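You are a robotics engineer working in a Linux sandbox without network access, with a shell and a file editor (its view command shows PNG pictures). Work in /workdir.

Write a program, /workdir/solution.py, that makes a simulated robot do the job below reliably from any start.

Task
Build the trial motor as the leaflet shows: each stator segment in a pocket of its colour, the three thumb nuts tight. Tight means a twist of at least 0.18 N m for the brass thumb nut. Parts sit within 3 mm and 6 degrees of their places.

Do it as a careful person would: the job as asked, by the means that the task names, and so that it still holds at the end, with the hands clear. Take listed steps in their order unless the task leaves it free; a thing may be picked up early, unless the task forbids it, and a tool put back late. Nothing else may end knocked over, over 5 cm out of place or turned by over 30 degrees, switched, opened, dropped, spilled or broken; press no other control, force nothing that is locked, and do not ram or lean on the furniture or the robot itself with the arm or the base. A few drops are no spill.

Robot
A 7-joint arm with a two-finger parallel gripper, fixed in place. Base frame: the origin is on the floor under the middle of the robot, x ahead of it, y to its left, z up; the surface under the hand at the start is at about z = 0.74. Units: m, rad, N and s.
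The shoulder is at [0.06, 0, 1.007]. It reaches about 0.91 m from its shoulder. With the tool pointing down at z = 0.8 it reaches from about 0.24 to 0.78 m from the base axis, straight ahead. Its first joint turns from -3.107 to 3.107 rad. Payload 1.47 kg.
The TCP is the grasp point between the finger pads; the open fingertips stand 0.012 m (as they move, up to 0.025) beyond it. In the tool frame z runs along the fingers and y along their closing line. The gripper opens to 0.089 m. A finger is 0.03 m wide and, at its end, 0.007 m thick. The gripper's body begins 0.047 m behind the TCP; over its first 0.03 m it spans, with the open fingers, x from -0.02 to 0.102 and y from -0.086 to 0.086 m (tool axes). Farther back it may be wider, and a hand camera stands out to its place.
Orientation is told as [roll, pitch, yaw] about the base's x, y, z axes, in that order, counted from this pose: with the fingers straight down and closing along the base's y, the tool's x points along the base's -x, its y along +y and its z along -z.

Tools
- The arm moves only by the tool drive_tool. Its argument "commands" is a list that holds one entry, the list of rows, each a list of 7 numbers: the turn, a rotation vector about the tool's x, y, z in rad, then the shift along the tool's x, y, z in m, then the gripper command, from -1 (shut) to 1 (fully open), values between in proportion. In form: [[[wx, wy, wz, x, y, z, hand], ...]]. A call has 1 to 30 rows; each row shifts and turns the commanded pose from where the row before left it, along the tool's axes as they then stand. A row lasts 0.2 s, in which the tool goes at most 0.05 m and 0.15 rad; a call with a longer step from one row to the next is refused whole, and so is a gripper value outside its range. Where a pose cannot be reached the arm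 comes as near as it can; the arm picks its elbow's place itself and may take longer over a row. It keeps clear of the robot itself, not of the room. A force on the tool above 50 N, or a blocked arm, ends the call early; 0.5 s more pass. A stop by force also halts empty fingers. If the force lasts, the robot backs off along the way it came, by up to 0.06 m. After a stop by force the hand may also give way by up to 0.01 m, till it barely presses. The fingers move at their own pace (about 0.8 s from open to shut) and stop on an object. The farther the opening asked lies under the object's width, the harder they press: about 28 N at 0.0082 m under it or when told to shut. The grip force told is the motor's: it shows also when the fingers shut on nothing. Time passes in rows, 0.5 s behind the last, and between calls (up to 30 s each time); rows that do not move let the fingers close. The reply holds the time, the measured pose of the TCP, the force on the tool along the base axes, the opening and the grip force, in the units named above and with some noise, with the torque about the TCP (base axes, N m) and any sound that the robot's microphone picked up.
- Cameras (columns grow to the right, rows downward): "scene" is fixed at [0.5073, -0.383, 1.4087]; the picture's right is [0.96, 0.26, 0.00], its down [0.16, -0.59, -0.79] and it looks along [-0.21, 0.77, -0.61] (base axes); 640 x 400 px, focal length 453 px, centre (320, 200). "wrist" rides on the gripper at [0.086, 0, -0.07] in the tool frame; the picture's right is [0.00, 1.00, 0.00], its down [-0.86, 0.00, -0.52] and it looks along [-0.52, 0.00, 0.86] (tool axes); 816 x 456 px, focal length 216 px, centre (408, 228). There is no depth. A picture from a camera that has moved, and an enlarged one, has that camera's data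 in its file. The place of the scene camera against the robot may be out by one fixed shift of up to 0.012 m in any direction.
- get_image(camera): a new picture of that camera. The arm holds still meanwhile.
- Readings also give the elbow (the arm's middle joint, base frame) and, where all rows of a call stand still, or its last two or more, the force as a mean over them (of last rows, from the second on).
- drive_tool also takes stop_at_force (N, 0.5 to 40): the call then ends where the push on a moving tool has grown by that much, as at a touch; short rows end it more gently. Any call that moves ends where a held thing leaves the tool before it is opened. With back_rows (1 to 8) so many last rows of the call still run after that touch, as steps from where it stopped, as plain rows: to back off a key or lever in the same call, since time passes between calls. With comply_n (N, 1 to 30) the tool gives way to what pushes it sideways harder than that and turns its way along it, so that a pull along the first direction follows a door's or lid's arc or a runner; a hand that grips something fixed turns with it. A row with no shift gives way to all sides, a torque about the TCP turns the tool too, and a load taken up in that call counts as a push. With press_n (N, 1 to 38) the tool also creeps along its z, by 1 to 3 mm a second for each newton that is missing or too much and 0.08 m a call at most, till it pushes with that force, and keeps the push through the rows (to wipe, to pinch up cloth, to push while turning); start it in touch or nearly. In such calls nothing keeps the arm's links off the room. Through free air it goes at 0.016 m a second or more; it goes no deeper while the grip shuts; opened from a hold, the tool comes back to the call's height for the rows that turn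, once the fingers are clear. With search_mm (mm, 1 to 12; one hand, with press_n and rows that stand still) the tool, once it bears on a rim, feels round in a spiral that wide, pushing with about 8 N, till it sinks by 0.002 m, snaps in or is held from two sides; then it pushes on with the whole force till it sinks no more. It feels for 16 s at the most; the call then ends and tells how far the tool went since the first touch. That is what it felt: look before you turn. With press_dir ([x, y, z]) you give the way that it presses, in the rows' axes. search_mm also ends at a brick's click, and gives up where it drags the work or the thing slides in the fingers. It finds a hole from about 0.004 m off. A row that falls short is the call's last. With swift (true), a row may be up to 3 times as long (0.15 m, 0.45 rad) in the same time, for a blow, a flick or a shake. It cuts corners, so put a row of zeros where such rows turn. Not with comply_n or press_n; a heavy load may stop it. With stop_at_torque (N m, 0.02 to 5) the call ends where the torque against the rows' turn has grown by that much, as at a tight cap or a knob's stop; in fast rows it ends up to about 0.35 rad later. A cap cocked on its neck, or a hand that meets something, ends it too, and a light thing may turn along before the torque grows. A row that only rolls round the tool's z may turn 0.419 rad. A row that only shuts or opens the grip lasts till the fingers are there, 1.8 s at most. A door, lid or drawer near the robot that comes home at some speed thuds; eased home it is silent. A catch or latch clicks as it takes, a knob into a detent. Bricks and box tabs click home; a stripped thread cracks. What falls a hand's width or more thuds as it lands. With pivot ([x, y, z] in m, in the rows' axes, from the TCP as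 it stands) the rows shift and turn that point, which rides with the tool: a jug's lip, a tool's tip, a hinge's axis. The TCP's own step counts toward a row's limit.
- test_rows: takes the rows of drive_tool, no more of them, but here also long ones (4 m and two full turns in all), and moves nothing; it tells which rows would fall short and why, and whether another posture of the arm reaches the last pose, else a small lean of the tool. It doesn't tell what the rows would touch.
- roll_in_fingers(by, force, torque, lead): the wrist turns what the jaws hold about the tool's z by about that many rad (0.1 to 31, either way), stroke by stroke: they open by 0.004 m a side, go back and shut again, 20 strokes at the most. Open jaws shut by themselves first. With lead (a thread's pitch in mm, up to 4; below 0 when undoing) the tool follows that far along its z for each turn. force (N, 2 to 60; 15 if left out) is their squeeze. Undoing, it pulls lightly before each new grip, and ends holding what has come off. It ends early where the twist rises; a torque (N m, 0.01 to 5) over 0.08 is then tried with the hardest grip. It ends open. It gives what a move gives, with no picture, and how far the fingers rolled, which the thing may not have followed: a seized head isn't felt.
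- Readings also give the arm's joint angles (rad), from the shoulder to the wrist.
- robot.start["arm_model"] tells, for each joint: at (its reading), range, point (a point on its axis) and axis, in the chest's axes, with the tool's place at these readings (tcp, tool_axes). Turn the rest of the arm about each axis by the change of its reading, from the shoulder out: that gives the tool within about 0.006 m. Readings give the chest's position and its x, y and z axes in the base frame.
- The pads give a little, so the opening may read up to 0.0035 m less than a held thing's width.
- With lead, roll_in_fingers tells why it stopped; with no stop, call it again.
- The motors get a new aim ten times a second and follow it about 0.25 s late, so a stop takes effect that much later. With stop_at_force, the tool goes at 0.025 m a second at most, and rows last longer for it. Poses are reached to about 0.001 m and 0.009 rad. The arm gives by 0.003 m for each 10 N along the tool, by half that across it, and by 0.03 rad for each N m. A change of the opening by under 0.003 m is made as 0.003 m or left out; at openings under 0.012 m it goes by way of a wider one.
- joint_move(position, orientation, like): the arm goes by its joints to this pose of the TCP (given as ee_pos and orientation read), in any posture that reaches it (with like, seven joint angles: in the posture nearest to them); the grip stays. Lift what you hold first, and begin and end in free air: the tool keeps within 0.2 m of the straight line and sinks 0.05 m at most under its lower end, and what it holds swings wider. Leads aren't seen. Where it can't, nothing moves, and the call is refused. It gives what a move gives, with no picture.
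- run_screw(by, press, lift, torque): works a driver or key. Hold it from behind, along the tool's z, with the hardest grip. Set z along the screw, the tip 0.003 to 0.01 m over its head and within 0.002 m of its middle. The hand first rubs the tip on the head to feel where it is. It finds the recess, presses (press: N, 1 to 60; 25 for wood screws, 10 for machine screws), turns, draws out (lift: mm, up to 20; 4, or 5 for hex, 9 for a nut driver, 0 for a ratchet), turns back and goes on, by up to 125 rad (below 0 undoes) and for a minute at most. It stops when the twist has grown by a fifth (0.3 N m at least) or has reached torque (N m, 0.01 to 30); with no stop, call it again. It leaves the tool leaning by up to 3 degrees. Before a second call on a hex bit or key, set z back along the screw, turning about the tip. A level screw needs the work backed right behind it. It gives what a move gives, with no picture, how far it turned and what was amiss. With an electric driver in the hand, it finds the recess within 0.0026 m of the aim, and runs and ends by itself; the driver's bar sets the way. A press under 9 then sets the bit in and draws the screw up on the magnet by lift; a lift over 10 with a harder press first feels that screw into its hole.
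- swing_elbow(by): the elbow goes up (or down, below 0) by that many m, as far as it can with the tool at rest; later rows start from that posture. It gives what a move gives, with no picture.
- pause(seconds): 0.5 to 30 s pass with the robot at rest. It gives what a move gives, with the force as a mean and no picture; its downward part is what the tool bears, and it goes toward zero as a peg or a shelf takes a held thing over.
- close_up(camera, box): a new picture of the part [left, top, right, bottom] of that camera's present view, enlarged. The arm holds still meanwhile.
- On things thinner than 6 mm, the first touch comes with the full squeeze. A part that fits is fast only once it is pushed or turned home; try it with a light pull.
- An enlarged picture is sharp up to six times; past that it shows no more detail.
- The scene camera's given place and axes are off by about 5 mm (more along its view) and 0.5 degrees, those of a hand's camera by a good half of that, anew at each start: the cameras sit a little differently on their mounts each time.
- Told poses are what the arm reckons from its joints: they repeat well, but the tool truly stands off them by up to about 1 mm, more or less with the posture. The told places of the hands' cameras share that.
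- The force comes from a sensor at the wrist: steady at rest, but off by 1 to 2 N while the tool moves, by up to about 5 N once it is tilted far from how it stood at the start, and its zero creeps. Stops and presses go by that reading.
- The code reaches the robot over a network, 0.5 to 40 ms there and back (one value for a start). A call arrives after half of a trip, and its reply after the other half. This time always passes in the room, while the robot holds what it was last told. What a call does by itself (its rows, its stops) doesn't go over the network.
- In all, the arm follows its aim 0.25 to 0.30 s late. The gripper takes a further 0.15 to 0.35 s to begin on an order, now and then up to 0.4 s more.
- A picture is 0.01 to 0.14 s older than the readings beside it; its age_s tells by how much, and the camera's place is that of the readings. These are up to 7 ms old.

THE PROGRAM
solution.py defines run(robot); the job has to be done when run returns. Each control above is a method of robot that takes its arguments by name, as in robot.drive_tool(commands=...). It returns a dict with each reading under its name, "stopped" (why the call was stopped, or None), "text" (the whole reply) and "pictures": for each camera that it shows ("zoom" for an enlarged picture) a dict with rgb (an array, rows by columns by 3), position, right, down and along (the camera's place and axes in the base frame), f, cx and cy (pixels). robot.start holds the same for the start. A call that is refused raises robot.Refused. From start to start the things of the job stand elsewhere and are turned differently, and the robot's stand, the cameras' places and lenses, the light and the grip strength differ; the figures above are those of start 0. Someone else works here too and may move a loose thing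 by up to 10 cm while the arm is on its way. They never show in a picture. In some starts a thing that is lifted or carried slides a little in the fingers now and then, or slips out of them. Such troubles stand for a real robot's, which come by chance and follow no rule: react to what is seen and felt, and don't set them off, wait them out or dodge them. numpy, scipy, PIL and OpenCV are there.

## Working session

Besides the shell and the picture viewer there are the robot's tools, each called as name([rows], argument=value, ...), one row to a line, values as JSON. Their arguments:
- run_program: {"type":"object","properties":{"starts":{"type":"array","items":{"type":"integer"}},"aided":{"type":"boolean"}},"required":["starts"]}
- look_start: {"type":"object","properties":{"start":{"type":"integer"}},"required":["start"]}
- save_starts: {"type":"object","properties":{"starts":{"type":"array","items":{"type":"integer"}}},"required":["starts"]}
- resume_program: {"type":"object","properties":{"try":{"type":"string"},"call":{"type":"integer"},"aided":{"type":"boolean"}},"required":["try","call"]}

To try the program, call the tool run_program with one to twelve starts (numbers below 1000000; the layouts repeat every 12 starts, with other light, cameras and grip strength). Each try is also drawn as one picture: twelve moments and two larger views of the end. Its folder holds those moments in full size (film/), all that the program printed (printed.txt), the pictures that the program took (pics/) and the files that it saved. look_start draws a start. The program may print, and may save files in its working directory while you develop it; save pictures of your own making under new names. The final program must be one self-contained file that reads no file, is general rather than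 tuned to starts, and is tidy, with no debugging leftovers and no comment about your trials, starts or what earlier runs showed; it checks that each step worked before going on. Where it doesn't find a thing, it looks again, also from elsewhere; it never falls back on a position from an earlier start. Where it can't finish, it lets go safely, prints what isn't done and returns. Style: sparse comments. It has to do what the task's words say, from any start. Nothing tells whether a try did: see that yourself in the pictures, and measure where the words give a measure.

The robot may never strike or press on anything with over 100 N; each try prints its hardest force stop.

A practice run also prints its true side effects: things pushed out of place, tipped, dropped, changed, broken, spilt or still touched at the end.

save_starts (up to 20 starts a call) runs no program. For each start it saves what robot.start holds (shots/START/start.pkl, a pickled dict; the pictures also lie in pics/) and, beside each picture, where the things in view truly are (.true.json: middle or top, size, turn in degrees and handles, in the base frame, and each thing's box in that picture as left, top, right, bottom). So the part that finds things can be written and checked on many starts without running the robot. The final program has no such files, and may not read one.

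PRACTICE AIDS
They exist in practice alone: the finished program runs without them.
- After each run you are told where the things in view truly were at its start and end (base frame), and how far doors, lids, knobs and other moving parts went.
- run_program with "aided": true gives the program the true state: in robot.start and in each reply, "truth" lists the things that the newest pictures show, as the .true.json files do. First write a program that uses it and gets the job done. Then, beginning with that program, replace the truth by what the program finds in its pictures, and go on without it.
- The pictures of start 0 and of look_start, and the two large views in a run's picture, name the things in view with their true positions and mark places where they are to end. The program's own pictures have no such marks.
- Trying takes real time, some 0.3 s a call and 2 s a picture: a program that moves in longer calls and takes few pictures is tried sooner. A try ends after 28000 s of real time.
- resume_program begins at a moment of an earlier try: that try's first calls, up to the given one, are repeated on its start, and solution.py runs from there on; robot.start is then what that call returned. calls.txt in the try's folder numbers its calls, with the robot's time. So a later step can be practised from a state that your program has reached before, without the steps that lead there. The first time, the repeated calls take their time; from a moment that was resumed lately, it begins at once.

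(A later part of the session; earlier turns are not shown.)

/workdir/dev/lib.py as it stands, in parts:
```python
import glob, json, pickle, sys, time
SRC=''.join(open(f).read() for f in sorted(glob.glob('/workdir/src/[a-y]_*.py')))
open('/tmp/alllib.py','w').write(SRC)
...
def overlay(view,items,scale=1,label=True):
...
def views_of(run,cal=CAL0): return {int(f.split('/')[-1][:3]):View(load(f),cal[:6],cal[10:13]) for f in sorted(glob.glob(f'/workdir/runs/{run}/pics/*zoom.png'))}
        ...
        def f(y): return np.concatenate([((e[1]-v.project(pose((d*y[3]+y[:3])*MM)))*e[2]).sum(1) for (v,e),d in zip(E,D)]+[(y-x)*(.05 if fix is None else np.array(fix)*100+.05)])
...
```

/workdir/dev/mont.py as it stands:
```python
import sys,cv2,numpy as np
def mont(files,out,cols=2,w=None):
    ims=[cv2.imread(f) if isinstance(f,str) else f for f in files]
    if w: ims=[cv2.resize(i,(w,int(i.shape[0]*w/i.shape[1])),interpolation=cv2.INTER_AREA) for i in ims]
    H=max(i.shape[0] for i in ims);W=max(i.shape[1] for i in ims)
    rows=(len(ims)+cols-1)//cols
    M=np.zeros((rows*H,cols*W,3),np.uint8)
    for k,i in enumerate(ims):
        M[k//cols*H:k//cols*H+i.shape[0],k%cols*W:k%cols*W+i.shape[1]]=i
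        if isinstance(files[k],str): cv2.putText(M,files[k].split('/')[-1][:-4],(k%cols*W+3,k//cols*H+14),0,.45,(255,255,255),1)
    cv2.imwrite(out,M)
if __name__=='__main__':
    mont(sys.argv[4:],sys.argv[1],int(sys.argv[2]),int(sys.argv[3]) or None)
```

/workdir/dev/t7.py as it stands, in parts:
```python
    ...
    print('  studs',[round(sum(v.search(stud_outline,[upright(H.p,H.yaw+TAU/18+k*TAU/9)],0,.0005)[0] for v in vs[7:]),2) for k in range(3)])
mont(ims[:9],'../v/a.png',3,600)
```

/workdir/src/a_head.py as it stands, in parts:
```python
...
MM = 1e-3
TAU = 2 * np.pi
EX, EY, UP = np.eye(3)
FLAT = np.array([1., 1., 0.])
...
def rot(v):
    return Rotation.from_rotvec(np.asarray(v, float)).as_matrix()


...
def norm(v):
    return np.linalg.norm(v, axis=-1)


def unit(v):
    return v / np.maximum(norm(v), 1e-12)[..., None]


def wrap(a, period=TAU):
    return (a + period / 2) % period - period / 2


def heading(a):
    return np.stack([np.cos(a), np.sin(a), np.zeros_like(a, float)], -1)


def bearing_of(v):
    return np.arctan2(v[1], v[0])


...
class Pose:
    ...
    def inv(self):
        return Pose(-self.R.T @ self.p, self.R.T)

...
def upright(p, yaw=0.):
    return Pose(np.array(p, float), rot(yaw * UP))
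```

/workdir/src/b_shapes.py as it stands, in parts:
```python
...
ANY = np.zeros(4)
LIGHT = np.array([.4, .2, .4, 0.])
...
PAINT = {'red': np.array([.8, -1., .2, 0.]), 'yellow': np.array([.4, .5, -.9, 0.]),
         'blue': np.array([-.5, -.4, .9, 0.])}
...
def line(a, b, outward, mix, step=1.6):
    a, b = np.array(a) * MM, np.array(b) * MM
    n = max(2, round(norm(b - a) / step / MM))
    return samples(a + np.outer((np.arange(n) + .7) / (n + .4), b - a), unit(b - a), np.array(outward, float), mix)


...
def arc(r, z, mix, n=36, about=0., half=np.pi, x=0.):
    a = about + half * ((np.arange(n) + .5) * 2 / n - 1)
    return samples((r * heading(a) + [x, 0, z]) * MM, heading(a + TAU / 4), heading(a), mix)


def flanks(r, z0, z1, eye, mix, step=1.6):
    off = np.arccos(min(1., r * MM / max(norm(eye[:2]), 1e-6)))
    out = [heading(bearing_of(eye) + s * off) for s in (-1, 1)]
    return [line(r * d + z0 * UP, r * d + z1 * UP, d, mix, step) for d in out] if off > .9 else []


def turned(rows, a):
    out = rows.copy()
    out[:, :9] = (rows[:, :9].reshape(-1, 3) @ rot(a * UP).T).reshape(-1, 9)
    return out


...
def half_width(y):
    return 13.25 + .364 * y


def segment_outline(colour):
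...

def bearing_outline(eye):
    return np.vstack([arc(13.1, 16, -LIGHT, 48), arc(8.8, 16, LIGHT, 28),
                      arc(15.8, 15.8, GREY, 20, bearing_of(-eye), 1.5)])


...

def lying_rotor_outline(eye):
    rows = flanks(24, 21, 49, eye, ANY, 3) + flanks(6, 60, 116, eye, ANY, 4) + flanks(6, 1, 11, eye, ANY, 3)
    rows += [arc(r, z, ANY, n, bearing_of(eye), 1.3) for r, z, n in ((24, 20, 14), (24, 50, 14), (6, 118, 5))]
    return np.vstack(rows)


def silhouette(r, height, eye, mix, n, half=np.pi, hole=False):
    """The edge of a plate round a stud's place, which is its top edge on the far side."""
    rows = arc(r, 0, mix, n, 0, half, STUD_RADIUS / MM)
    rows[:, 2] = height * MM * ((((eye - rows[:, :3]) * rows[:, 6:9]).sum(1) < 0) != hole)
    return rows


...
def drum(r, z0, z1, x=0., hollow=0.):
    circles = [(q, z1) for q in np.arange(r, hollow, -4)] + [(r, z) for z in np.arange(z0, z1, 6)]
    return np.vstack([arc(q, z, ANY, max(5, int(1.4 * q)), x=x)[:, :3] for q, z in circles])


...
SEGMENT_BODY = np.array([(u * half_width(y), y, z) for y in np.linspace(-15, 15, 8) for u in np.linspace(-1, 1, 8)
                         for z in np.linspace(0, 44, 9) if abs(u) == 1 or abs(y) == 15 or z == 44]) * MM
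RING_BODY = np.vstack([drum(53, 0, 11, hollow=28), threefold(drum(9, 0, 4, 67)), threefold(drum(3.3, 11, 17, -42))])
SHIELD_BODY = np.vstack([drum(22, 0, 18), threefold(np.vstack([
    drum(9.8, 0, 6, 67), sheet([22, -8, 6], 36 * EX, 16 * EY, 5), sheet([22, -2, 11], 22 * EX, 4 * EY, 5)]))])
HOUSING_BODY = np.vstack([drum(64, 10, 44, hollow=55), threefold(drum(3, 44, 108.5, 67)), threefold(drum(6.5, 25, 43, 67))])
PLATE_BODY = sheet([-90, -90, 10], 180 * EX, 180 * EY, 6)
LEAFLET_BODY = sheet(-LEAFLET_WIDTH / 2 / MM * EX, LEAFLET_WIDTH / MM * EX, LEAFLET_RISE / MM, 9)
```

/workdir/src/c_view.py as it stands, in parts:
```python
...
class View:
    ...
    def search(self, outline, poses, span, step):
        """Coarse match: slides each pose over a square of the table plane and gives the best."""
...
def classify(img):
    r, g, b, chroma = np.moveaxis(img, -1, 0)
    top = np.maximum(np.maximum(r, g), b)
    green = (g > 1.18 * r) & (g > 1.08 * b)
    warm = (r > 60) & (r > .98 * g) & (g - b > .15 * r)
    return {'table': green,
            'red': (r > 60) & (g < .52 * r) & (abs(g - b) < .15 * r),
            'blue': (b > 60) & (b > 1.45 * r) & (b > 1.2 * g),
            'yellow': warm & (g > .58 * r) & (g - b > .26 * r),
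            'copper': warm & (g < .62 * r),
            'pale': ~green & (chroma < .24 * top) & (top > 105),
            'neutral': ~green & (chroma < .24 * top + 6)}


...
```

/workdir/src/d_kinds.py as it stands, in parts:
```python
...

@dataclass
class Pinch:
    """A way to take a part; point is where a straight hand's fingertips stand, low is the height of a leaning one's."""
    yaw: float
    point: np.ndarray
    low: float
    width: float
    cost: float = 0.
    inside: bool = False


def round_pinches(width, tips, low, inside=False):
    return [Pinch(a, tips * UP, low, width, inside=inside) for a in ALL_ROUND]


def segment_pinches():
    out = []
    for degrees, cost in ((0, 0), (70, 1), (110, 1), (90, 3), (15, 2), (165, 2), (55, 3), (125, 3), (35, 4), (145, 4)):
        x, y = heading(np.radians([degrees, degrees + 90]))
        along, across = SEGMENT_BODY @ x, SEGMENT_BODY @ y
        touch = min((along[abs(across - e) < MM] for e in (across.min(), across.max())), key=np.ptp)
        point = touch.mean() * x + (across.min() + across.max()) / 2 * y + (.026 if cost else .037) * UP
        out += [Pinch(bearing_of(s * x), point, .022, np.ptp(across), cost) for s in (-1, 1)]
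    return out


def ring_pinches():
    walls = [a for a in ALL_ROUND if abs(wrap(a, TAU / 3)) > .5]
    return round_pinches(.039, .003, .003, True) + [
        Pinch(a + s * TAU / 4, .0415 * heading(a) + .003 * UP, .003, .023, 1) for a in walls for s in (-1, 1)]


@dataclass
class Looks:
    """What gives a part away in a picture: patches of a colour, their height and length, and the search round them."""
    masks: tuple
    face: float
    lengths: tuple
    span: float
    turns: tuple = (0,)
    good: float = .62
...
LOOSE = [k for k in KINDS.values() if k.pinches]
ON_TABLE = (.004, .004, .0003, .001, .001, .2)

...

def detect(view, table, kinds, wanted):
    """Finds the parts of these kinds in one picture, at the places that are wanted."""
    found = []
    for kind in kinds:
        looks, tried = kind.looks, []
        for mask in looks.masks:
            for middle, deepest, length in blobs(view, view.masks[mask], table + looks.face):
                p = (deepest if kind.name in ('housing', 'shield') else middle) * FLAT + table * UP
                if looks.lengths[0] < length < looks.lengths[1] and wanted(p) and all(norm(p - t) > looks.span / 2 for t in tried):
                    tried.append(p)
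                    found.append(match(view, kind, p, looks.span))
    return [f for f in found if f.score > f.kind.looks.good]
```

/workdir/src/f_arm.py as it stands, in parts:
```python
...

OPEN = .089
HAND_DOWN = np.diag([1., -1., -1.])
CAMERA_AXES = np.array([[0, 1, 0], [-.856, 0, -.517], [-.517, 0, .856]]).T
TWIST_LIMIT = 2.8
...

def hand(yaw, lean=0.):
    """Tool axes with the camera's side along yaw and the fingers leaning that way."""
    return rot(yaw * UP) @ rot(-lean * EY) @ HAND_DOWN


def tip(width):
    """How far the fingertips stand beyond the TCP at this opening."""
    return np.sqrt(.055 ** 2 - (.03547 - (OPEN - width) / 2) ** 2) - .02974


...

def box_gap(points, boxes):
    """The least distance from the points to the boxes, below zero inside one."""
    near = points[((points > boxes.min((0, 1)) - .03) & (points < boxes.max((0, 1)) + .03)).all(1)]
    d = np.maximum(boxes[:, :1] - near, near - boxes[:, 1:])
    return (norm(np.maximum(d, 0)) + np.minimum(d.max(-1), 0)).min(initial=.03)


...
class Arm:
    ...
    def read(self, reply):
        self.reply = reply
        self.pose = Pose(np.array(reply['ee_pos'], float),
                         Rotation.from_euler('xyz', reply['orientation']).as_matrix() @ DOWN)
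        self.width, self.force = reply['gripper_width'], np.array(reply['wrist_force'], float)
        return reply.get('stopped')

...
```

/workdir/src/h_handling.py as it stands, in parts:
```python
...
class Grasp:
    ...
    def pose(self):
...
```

resume_program(try="018_start8", call=109, aided=true)

```text
start 8: the program ran to its end; ended at 200 s after 12 calls; force stops 0; side effects: none; picture: runs/020_start8/film.png
truly, at the start (base frame, m): trial motor housing middle [0.535, 0.15, 0.794], turned -90.0 degrees; red stator segment middle [0.39, 0.239, 0.762], turned -167.0 degrees; yellow stator segment middle [0.393, 0.515, 0.762], turned -66.0 degrees; blue stator segment middle [0.7, 0.512, 0.762], turned -126.0 degrees; red stator segment middle [0.398, 0.361, 0.762], turned 118.0 degrees; yellow stator segment middle [0.412, 0.447, 0.762], turned 129.0 degrees; blue stator segment middle [0.329, 0.266, 0.762], turned -111.0 degrees; red stator segment middle [0.507, 0.294, 0.762], turned -22.0 degrees; yellow stator segment middle [0.615, 0.443, 0.762], turned 127.0 degrees; blue stator segment middle [0.601, 0.292, 0.762], turned -130.0 degrees; motor bearing middle [0.69, 0.344, 0.748], turned -75.0 degrees; motor bearing middle [0.578, 0.366, 0.748], turned 47.0 degrees; magnet rotor middle [0.367, 0.046, 0.799], turned 28.0 degrees; terminal ring middle [0.463, -0.117, 0.749], turned 2.0 degrees; three-armed end shield middle [0.643, -0.043, 0.749], turned -118.0 degrees; white spacer middle [0.538, -0.227, 0.748], turned -30.0 degrees
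truly, at the end (base frame, m): trial motor housing middle [0.535, 0.15, 0.794], turned -90.0 degrees; red stator segment middle [0.416, 0.272, 0.752], turned 95.0 degrees; yellow stator segment middle [0.393, 0.515, 0.762], turned -66.0 degrees; blue stator segment middle [0.7, 0.512, 0.762], turned -126.0 degrees; red stator segment middle [0.515, 0.115, 0.792], turned 150.0 degrees; yellow stator segment middle [0.412, 0.447, 0.762], turned 129.0 degrees; blue stator segment middle [0.329, 0.266, 0.762], turned -111.0 degrees; red stator segment middle [0.576, 0.15, 0.792], turned -90.0 degrees; yellow stator segment middle [0.615, 0.443, 0.762], turned 127.0 degrees; blue stator segment middle [0.601, 0.292, 0.762], turned -130.0 degrees; motor bearing middle [0.69, 0.344, 0.748], turned -75.0 degrees; motor bearing middle [0.536, 0.15, 0.77], turned -4.0 degrees; magnet rotor middle [0.367, 0.046, 0.799], turned 28.0 degrees; terminal ring middle [0.463, -0.117, 0.749], turned 2.0 degrees; three-armed end shield middle [0.643, -0.043, 0.749], turned -118.0 degrees; brass thumb nut middle [0.36, -0.26, 0.748], turned 157.0 degrees
[0.422, -0.161, 0.187, 2.321, 0.037, 0.976, -2.662]
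[0.428, 0.066, 0.227, 2.264, -0.019, 0.819, -2.388] [0.4156 0.2723 0.8699]
[0.428, 0.065, 0.227, 2.264, -0.019, 0.819, -2.388] [0.4156 0.2722 0.8701] 183.5 reach, approached as far as the arm can: row 1
chest position: [-0.0, -0.0001, 1.0071]
chest axes: [[1.0, 0.0, 0.0], [0.0, 1.0, 0.0], [0.0, 0.0, 1.0]]
[{'name': 'red stator segment', 'centre': [0.416, 0.272, 0.752], 'size': [0.037, 0.03, 0.044], 'yaw': 95.0, 'tilt': 90, 'foot_top_z': [0.73, 0.775]}]
```

```bash
cd /workdir; ls runs/019_start1/pics | grep png | tr '\n' ' '; python3 dev/mont.py v/a.png 3 620 $(ls runs/019_start1/pics/*zoom.png | tail -5| head -4) $(ls runs/020_start8/pics/*zoom.png | tail -5)
```

```text
204_wrist.png 206_zoom.png 210_zoom.png 212_zoom.png 214_zoom.png 216_zoom.png 
```

View /workdir/v/a.png

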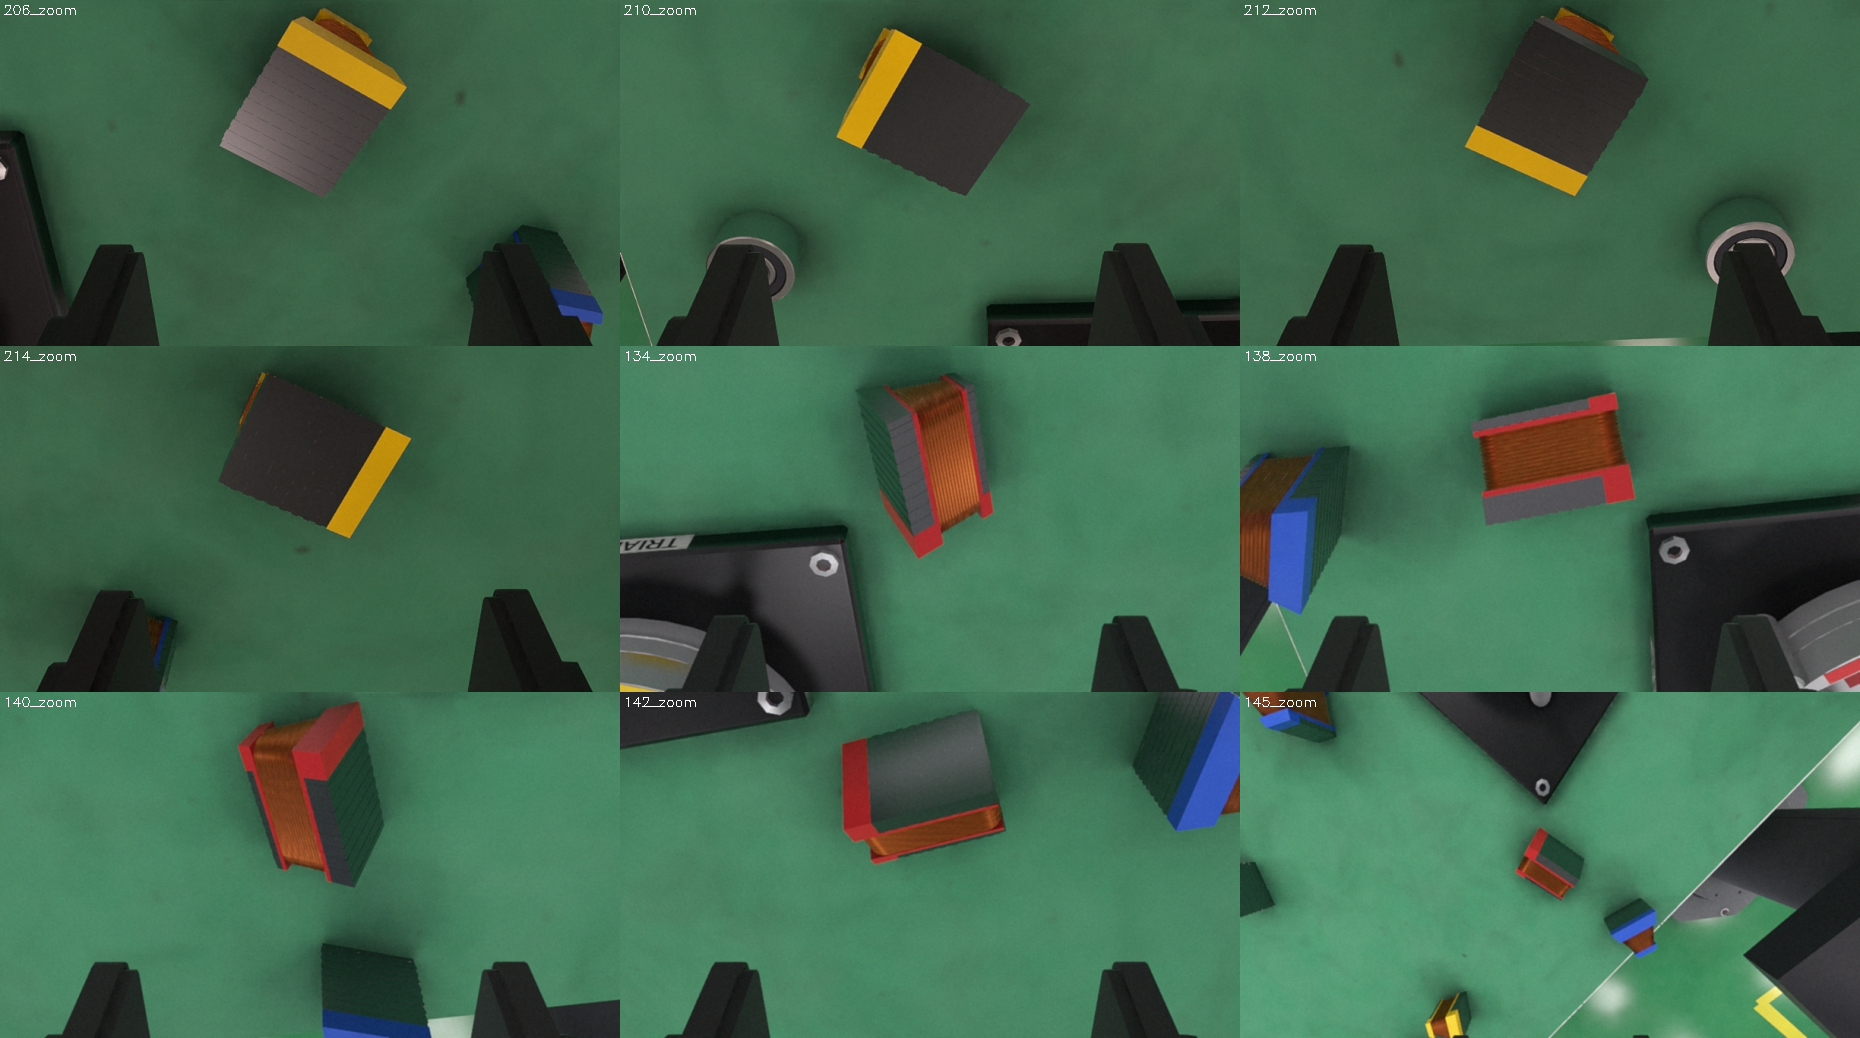

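```bash
cd /workdir; cp -r src dev/old/src2; python3 - <<'E'
s=open('src/b_shapes.py').read()
s=s.replace('''def turned(rows, a):
    out = rows.copy()
    out[:, :9] = (rows[:, :9].reshape(-1, 3) @ rot(a * UP).T).reshape(-1, 9)
    return out
''','''def moved(rows, pose):
    return np.hstack([pose(rows[:, :3]), rows[:, 3:6] @ pose.R.T, rows[:, 6:9] @ pose.R.T, rows[:, 9:]])


def turned(rows, a):
    return moved(rows, upright([0, 0, 0], a))
''')
s=s.replace('''def bearing_outline(eye):''','''class Wedge:
    """A block of a segment, with the edges of its faces; the faces named in joined lie against other blocks."""
    FACES = {'in': (0, 1, 5, 4), 'out': (2, 3, 7, 6), 'left': (3, 0, 4, 7), 'right': (1, 2, 6, 5),
             'foot': (3, 2, 1, 0), 'top': (4, 5, 6, 7)}

    def __init__(self, ys, zs, mix, joined=(), inset=0., step=2.):
        corners = np.array([(s * (half_width(y) - inset), y, z) for z in zs
                            for s, y in ((-1, ys[0]), (1, ys[0]), (1, ys[1]), (-1, ys[1]))])
        faces = list(self.FACES.values())
        self.normals = np.array([unit(np.cross(*np.diff(corners[list(f[:3])], axis=0))) for f in faces])
        self.levels = (self.normals * corners[[f[0] for f in faces]]).sum(1) * MM
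        self.free = np.array([name not in joined for name in self.FACES])
        rows, self.sides = [], []
        for i, face in enumerate(faces):
            for a, b in zip(face, face[1:] + face[:1]):
                j = next(k for k, other in enumerate(faces) if k != i and a in other and b in other)
                if mix.any() or self.free[j]:
                    rows.append(line(corners[a], corners[b], unit(np.cross(corners[b] - corners[a], self.normals[i])), mix, step))
                    self.sides += [(i, j)] * len(rows[-1])
        self.rows, self.sides = np.vstack(rows), np.array(self.sides)

    def outline(self, eye):
        facing = self.normals @ eye - self.levels
        front = self.free & (facing > .12 * norm(eye))
        return self.rows[front[self.sides[:, 0]] & ~front[self.sides[:, 1]]]

    def hides(self, P, eye):
        rate = (eye - P) @ self.normals.T
        t = (self.levels - .3 * MM - P @ self.normals.T) / (rate + 1e-12)
        return np.where(rate < 0, t, 0).max(1) < np.where(rate > 0, t, 1).min(1)


def fallen_segment_outline(colour):
    mix = PAINT[colour]
    blocks = [Wedge((5.2, 15), (36, 44), mix, ['foot']), Wedge((-15, -10.5), (36, 44), mix, ['foot']),
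              Wedge((5.2, 6.7), (0, 36), mix, ['top', 'out'], step=4), Wedge((-12, -10.5), (0, 36), mix, ['top', 'in'], step=4),
              Wedge((6.7, 15), (0, 36), ANY, ['top', 'in'], step=3), Wedge((-15, -12), (0, 36), ANY, ['top', 'out'], step=3)]
    coil = Wedge((-10.5, 5.2), (3, 41), ANY, inset=1.5)

    def outline(eye):
        rows = np.vstack([b.outline(eye) for b in blocks])
        return rows[~np.any([b.hides(rows[:, :3], eye) for b in blocks + [coil]], 0)]
    return outline


def bearing_outline(eye):''')
i=s.index('def lying_rotor_outline'); j=s.index('def silhouette')
s=s[:i]+'''def fallen_drum_outline(r, z0, z1, mix, step):
    """A cylinder seen from the side: its flanks, and at each end the half of the rim that borders on the ground."""
    def outline(eye):
        rows = flanks(r, z0 + 1, z1 - 1, eye, mix, step)
        for z, out in ((z0, -1), (z1, 1)):
            rim = arc(r, z, mix, round(2 * r / step) + 2, bearing_of(eye * (-1 if (eye[2] - z * MM) * out > 0 else 1)), 1.2)
            rim[:, 6:9] = out * UP
            rows.append(rim)
        return np.vstack(rows)
    return outline


def fallen_rotor_outline(eye):
    body = fallen_drum_outline(24, 20, 50, ANY, 3)(eye)
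    body = body[(abs(np.cross(body[:, :3], unit(eye * FLAT))[:, 2]) > .009) | (body[:, :3] @ (eye * FLAT) > 0)]
    shaft = np.vstack(flanks(6, 54, 116, eye, ANY, 4) + flanks(6, 1, 14, eye, ANY, 3) + [arc(6, 118, ANY, 5, bearing_of(eye), 1.2)])
    clear = abs(np.clip(shaft[:, 2], .02, .05) - shaft[:, 2]) > .024 * (eye[2] - .035) * np.sign(.035 - shaft[:, 2]) / norm(eye[:2])
    return np.vstack([body, shaft[clear]])


'''+s[j:]
s=s.replace("if abs(u) == 1 or abs(y) == 15 or z == 44])","if abs(u) == 1 or abs(y) == 15 or z in (0, 44)])")
s=s.replace("PLATE_BODY =","ROTOR_BODY = np.vstack([drum(6, 0, 118), drum(24, 20, 50), drum(24, 20, 20)])\nPLATE_BODY =")
s=s.replace("arc(q, z, ANY, max(5, int(1.4 * q)), x=x)","arc(q, z, ANY, 4 * int(.36 * q + 1), x=x)")
open('src/b_shapes.py','w').write(s)

s=open('src/f_arm.py').read()
i=s.index('def hand(yaw'); j=s.index('def box_gap')
handpart=s[i:j]
s=s[:i]+s[j:]
s=s.replace("OPEN = .089\nHAND_DOWN = np.diag([1., -1., -1.])\n","")
open('src/f_arm.py','w').write(s)

s=open('src/d_kinds.py').read()
tail=s[s.index('ON_TABLE ='):]
head='''# ---------------------------------------------------------------- the hand and its grasps

OPEN = .089
HAND_DOWN = np.diag([1., -1., -1.])
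LEANS = (.35, .6, .8, .96, 1.08)
ALL_ROUND = np.arange(24) * TAU / 24


'''+handpart+'''@dataclass
class Grasp:
    """The hand's pose on a part. It suits the motor, or rights a fallen part at one of some leans, or only moves it."""
    pose: Pose
    width: float
    cost: float = 0.
    suits: bool = False
    rights: tuple = ()
    inside: bool = False
    opening: float = OPEN


def grasp_at(point, yaw, width, lean=0., edge=0., roll=0., **use):
    """The fingertips' line passes through point, edge off its middle."""
    R = rot(roll * heading(yaw)) @ hand(yaw, lean)
    return Grasp(Pose(point - R @ [-edge, 0, tip(width)], R), width, **use)


def pinch(middle, yaw, width, tips, low, cost=0., suits=False, roll=0.):
    """A straight grasp with the fingertips at height tips, and leaning ones with the pads' corners at height low."""
    out = [grasp_at(middle + tips * UP, yaw, width, roll=roll, cost=cost, suits=suits)]
    for lean in LEANS:
        edge = .012 * min(1., lean / .6)
        point = middle + (low + (.015 - edge) * np.sin(lean)) * UP
        out.append(grasp_at(point, yaw, width, lean, edge, roll, cost=cost + 2 * lean, suits=suits and low > .07))
    return out


def round_grasps(width, tips, low):
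    return [g for a in ALL_ROUND for g in pinch(np.zeros(3), a, width, tips, low, suits=True)]


def block_grasps(body, costs, tips, low):
    """Grasps across a block from several sides, given by their angles in degrees."""
    out = []
    for degrees, cost in costs.items():
        x, y = heading(np.radians([degrees, degrees + 90]))
        gripped = body[body[:, 2] > low]
        along, across = gripped @ x, gripped @ y
        touch = min((along[abs(across - e) < MM] for e in (across.min(), across.max())), key=np.ptp)
        middle = touch.mean() * x + (across.min() + across.max()) / 2 * y
        out += [g for s in (-1, 1) for g in pinch(middle, bearing_of(s * x), np.ptp(across), tips, low, cost)]
    return out


def segment_grasps():
    costs = {0: 0, 70: 1, 110: 1, 15: 2, 165: 2, 90: 3, 55: 3, 125: 3, 35: 4, 145: 4}
    return [grasp_at(.037 * UP, a, .03, suits=True) for a in (0, np.pi)] + block_grasps(SEGMENT_BODY, costs, .026, .022)


def ring_grasps():
    walls = [a for a in ALL_ROUND if abs(wrap(a, TAU / 3)) > .5]
    return ([grasp_at(.003 * UP, a, .039, suits=True, inside=True) for a in ALL_ROUND]
            + [g for a in walls for s in (-1, 1) for g in pinch(.0415 * heading(a), a + s * TAU / 4, .023, .003, .003, 1)])


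def righting(point, width, leans, tilt, edge=0., roll=0.):
    """Grasps from which the hand swings over to stand a lying part up, leaving it at most tilt to fall by itself."""
    return [grasp_at(np.array(point), 0., width, -lean, edge, roll,
                     rights=tuple(a for a in (1.05, .92, .8) if -.05 < TAU / 4 - lean - a < tilt)) for lean in leans]


# ---------------------------------------------------------------- the sorts of parts

@dataclass
class Looks:
    """What gives a part away in a picture: patches of a colour, their height and length, and the search round them."""
    masks: tuple
    face: float
    lengths: tuple
    span: float
    turns: tuple = (0,)
    good: float = .62


@dataclass(eq=False)
class Kind:
    """A sort of part as it stands; for a fallen one, rest is the pose of the standing one's frame."""
    name: str
    count: int
    outline: object
    body: np.ndarray
    looks: Looks
    grasps: list = ()
    rest: Pose = None

    def __post_init__(self):
        self.radius, self.height = norm(self.body[:, :2]).max(), self.body[:, 2].max()


KINDS = {k.name: k for k in [
    Kind('housing', 1, housing_outline, HOUSING_BODY, Looks(('pale',), .044, (.09, .2), .012, range(0, 40, 4), .5)),
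    Kind('ring', 1, ring_outline, RING_BODY, Looks(('copper',), .012, (.06, .11), .004, range(0, 120, 3), .5), ring_grasps()),
    Kind('shield', 1, shield_outline, SHIELD_BODY, Looks(('pale',), .016, (.07, .18), .008, range(0, 120, 3), .5),
         round_grasps(.044, .012, .01)),
    Kind('stand', 1, stand_outline, np.vstack([drum(22, 0, 28), drum(50, 6, 10)]), Looks(('pale',), .027, (.035, .08), .014)),
    Kind('rotor', 1, rotor_outline, ROTOR_BODY, Looks(('yellow',), .05, (.034, .07), .01, good=.55), round_grasps(.012, .085, .078)),
    *[Kind(c, 3, segment_outline(c), SEGMENT_BODY, Looks((c,), .044, (.024, .075), .018, range(0, 360, 10), .55), segment_grasps())
      for c in PAINT],
    Kind('bearing', 2, bearing_outline, drum(16, 0, 16), Looks(('pale', 'neutral'), .016, (.014, .045), .006),
         round_grasps(.032, .0095, .003)),
    Kind('nut', 3, nut_outline, drum(13.2, 0, 15.6), Looks(('yellow',), .015, (.02, .045), .008, good=.55),
         round_grasps(.026, .007, .004)),
    Kind('spacer', 3, spacer_outline, drum(7.5, 0, 16), Looks(('pale',), .012, (.011, .04), .006), round_grasps(.015, .008, .003))]}
LOOSE = [k for k in KINDS.values() if k.grasps]


def fallen(name, down, outline, looks, grasps, costs=None):
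    """The kind as it lies with a direction of its own down, in a frame whose x runs to its top end."""
    standing, down = KINDS[name], unit(np.array(down, float))
    x = EX if down[2] else UP
    R = np.array([x, np.cross(-down, x), -down])
    points = standing.body @ R.T
    rest = Pose(-(points.min(0) + np.ptp(points, axis=0) * FLAT / 2), R)
    body = rest(standing.body)
    low = .3 * body[:, 2].max()
    return Kind(name, standing.count, lambda eye: moved(outline(rest.inv()(eye)), rest), body, looks,
                grasps + block_grasps(body, costs or {}, low, .6 * low), rest)


def fallen_segments(colour):
    outline, looks = fallen_segment_outline(colour), Looks((colour,), .025, (.014, .07), .024, range(0, 360, 10), .55)
    costs = {90: 0, 0: 2, 60: 3, 120: 3, 30: 3, 150: 3}
    cases = [(-EY, righting([.002, 0, .02], .0374, (.35, .55, .7), .33)),
             (EY, righting([.012, 0, .0018], .0364, (.22,), .33, -.015)),
             (UP, righting([0, 0, .03], .03, (.3, .5), .5))]
    cases += [([.94 * s, -.342, 0], righting([.01, -.0022 * s, .0122], .03, (.25, .45), .33, -.015, .349 * s)) for s in (-1, 1)]
    return [fallen(colour, down, outline, looks, grasps, costs) for down, grasps in cases]


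def fallen_rotor():
    grasps = [grasp_at(np.array([.018, 0, .018]), 0., .012, -lean, suits=True) for lean in (.52, .6)]
    grasps += [g for a in (0, np.pi) for roll in (0, -.4, .4)
               for g in pinch(-.022 * EX + .008 * np.sin(roll) * heading(a + TAU / 4), a, .048, .016, .012, 3 * abs(roll), roll=roll)]
    return fallen('rotor', EX, fallen_rotor_outline, Looks(('other',), .024, (.06, .16), .024, range(0, 360, 5), .5), grasps)


FALLEN = {**{c: fallen_segments(c) for c in PAINT}, 'rotor': [fallen_rotor()],
          'spacer': [fallen('spacer', EX, fallen_drum_outline(7.5, 0, 16, LIGHT, 1.3),
                            Looks(('pale',), .008, (.014, .04), .006, range(0, 360, 10)),
                            righting([-.003, 0, .0025], .015, (0.,), .55, .015), {0: 0, 90: 0})]}
'''
tail=tail.replace('''def detect(view, table, kinds, wanted):''','''def detect(view, table, kinds, wanted):''')
open('src/d_kinds.py','w').write(head+tail)
s=open('src/c_view.py').read()
s=s.replace("return {'table': green,","return {'table': green, 'other': ~green,")
open('src/c_view.py','w').write(s)
E
sed -i 's#src/\[a-y\]_#src/[a-z]_#' dev/lib.py
cat > dev/t8.py <<'E'
from lib import *
import re
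def cal(run): return np.array(eval(re.search('CAL=(.*)',open(f'/workdir/runs/{run}/log.txt').read()).group(1)))
if __name__=='__main__':
  ims=[]
  for run,src,name,P in (('019_start1','018_start1','yellow',[.426,.338]),('020_start8','018_start8','red',[.416,.272])):
    for v in views_of(run,cal(src)).values():
        t=time.time(); f=detect(v,.74,[KINDS[name]]+FALLEN[name],lambda p:norm(p[:2]-P)<.05)
        f.sort(key=lambda p:-p.score)
        print(run,'%.1fs'%(time.time()-t),[(([KINDS[name]]+FALLEN[name]).index(p.kind),round(p.score,2),(p.pose.p[:2]*1e3).round(1).tolist(),round(np.degrees(p.pose.yaw))) for p in f[:3]])
        ims.append(overlay(v,f[:1]))
  mont(ims[:3]+ims[5:8]+ims[8:]+ims[4:5],'../v/a.png',3,620)
E
cd dev; python3 t8.py 2>&1 | sed 's/np.float64//g' | tail -20
```

```text
Traceback (most recent call last):
  File "/workdir/dev/t8.py", line 1, in <module>
    from lib import *
  File "/workdir/dev/lib.py", line 4, in <module>
    exec(compile(SRC,'/tmp/alllib.py','exec'))
    ~~~~^^^^^^^^^^^^^^^^^^^^^^^^^^^^^^^^^^^^^^
  File "/tmp/alllib.py", line 927, in <module>
    class Load:
  File "/tmp/alllib.py", line 931, in Load
    pinch: Pinch
           ^^^^^
NameError: name 'Pinch' is not defined. Did you mean: 'pinch'?
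```

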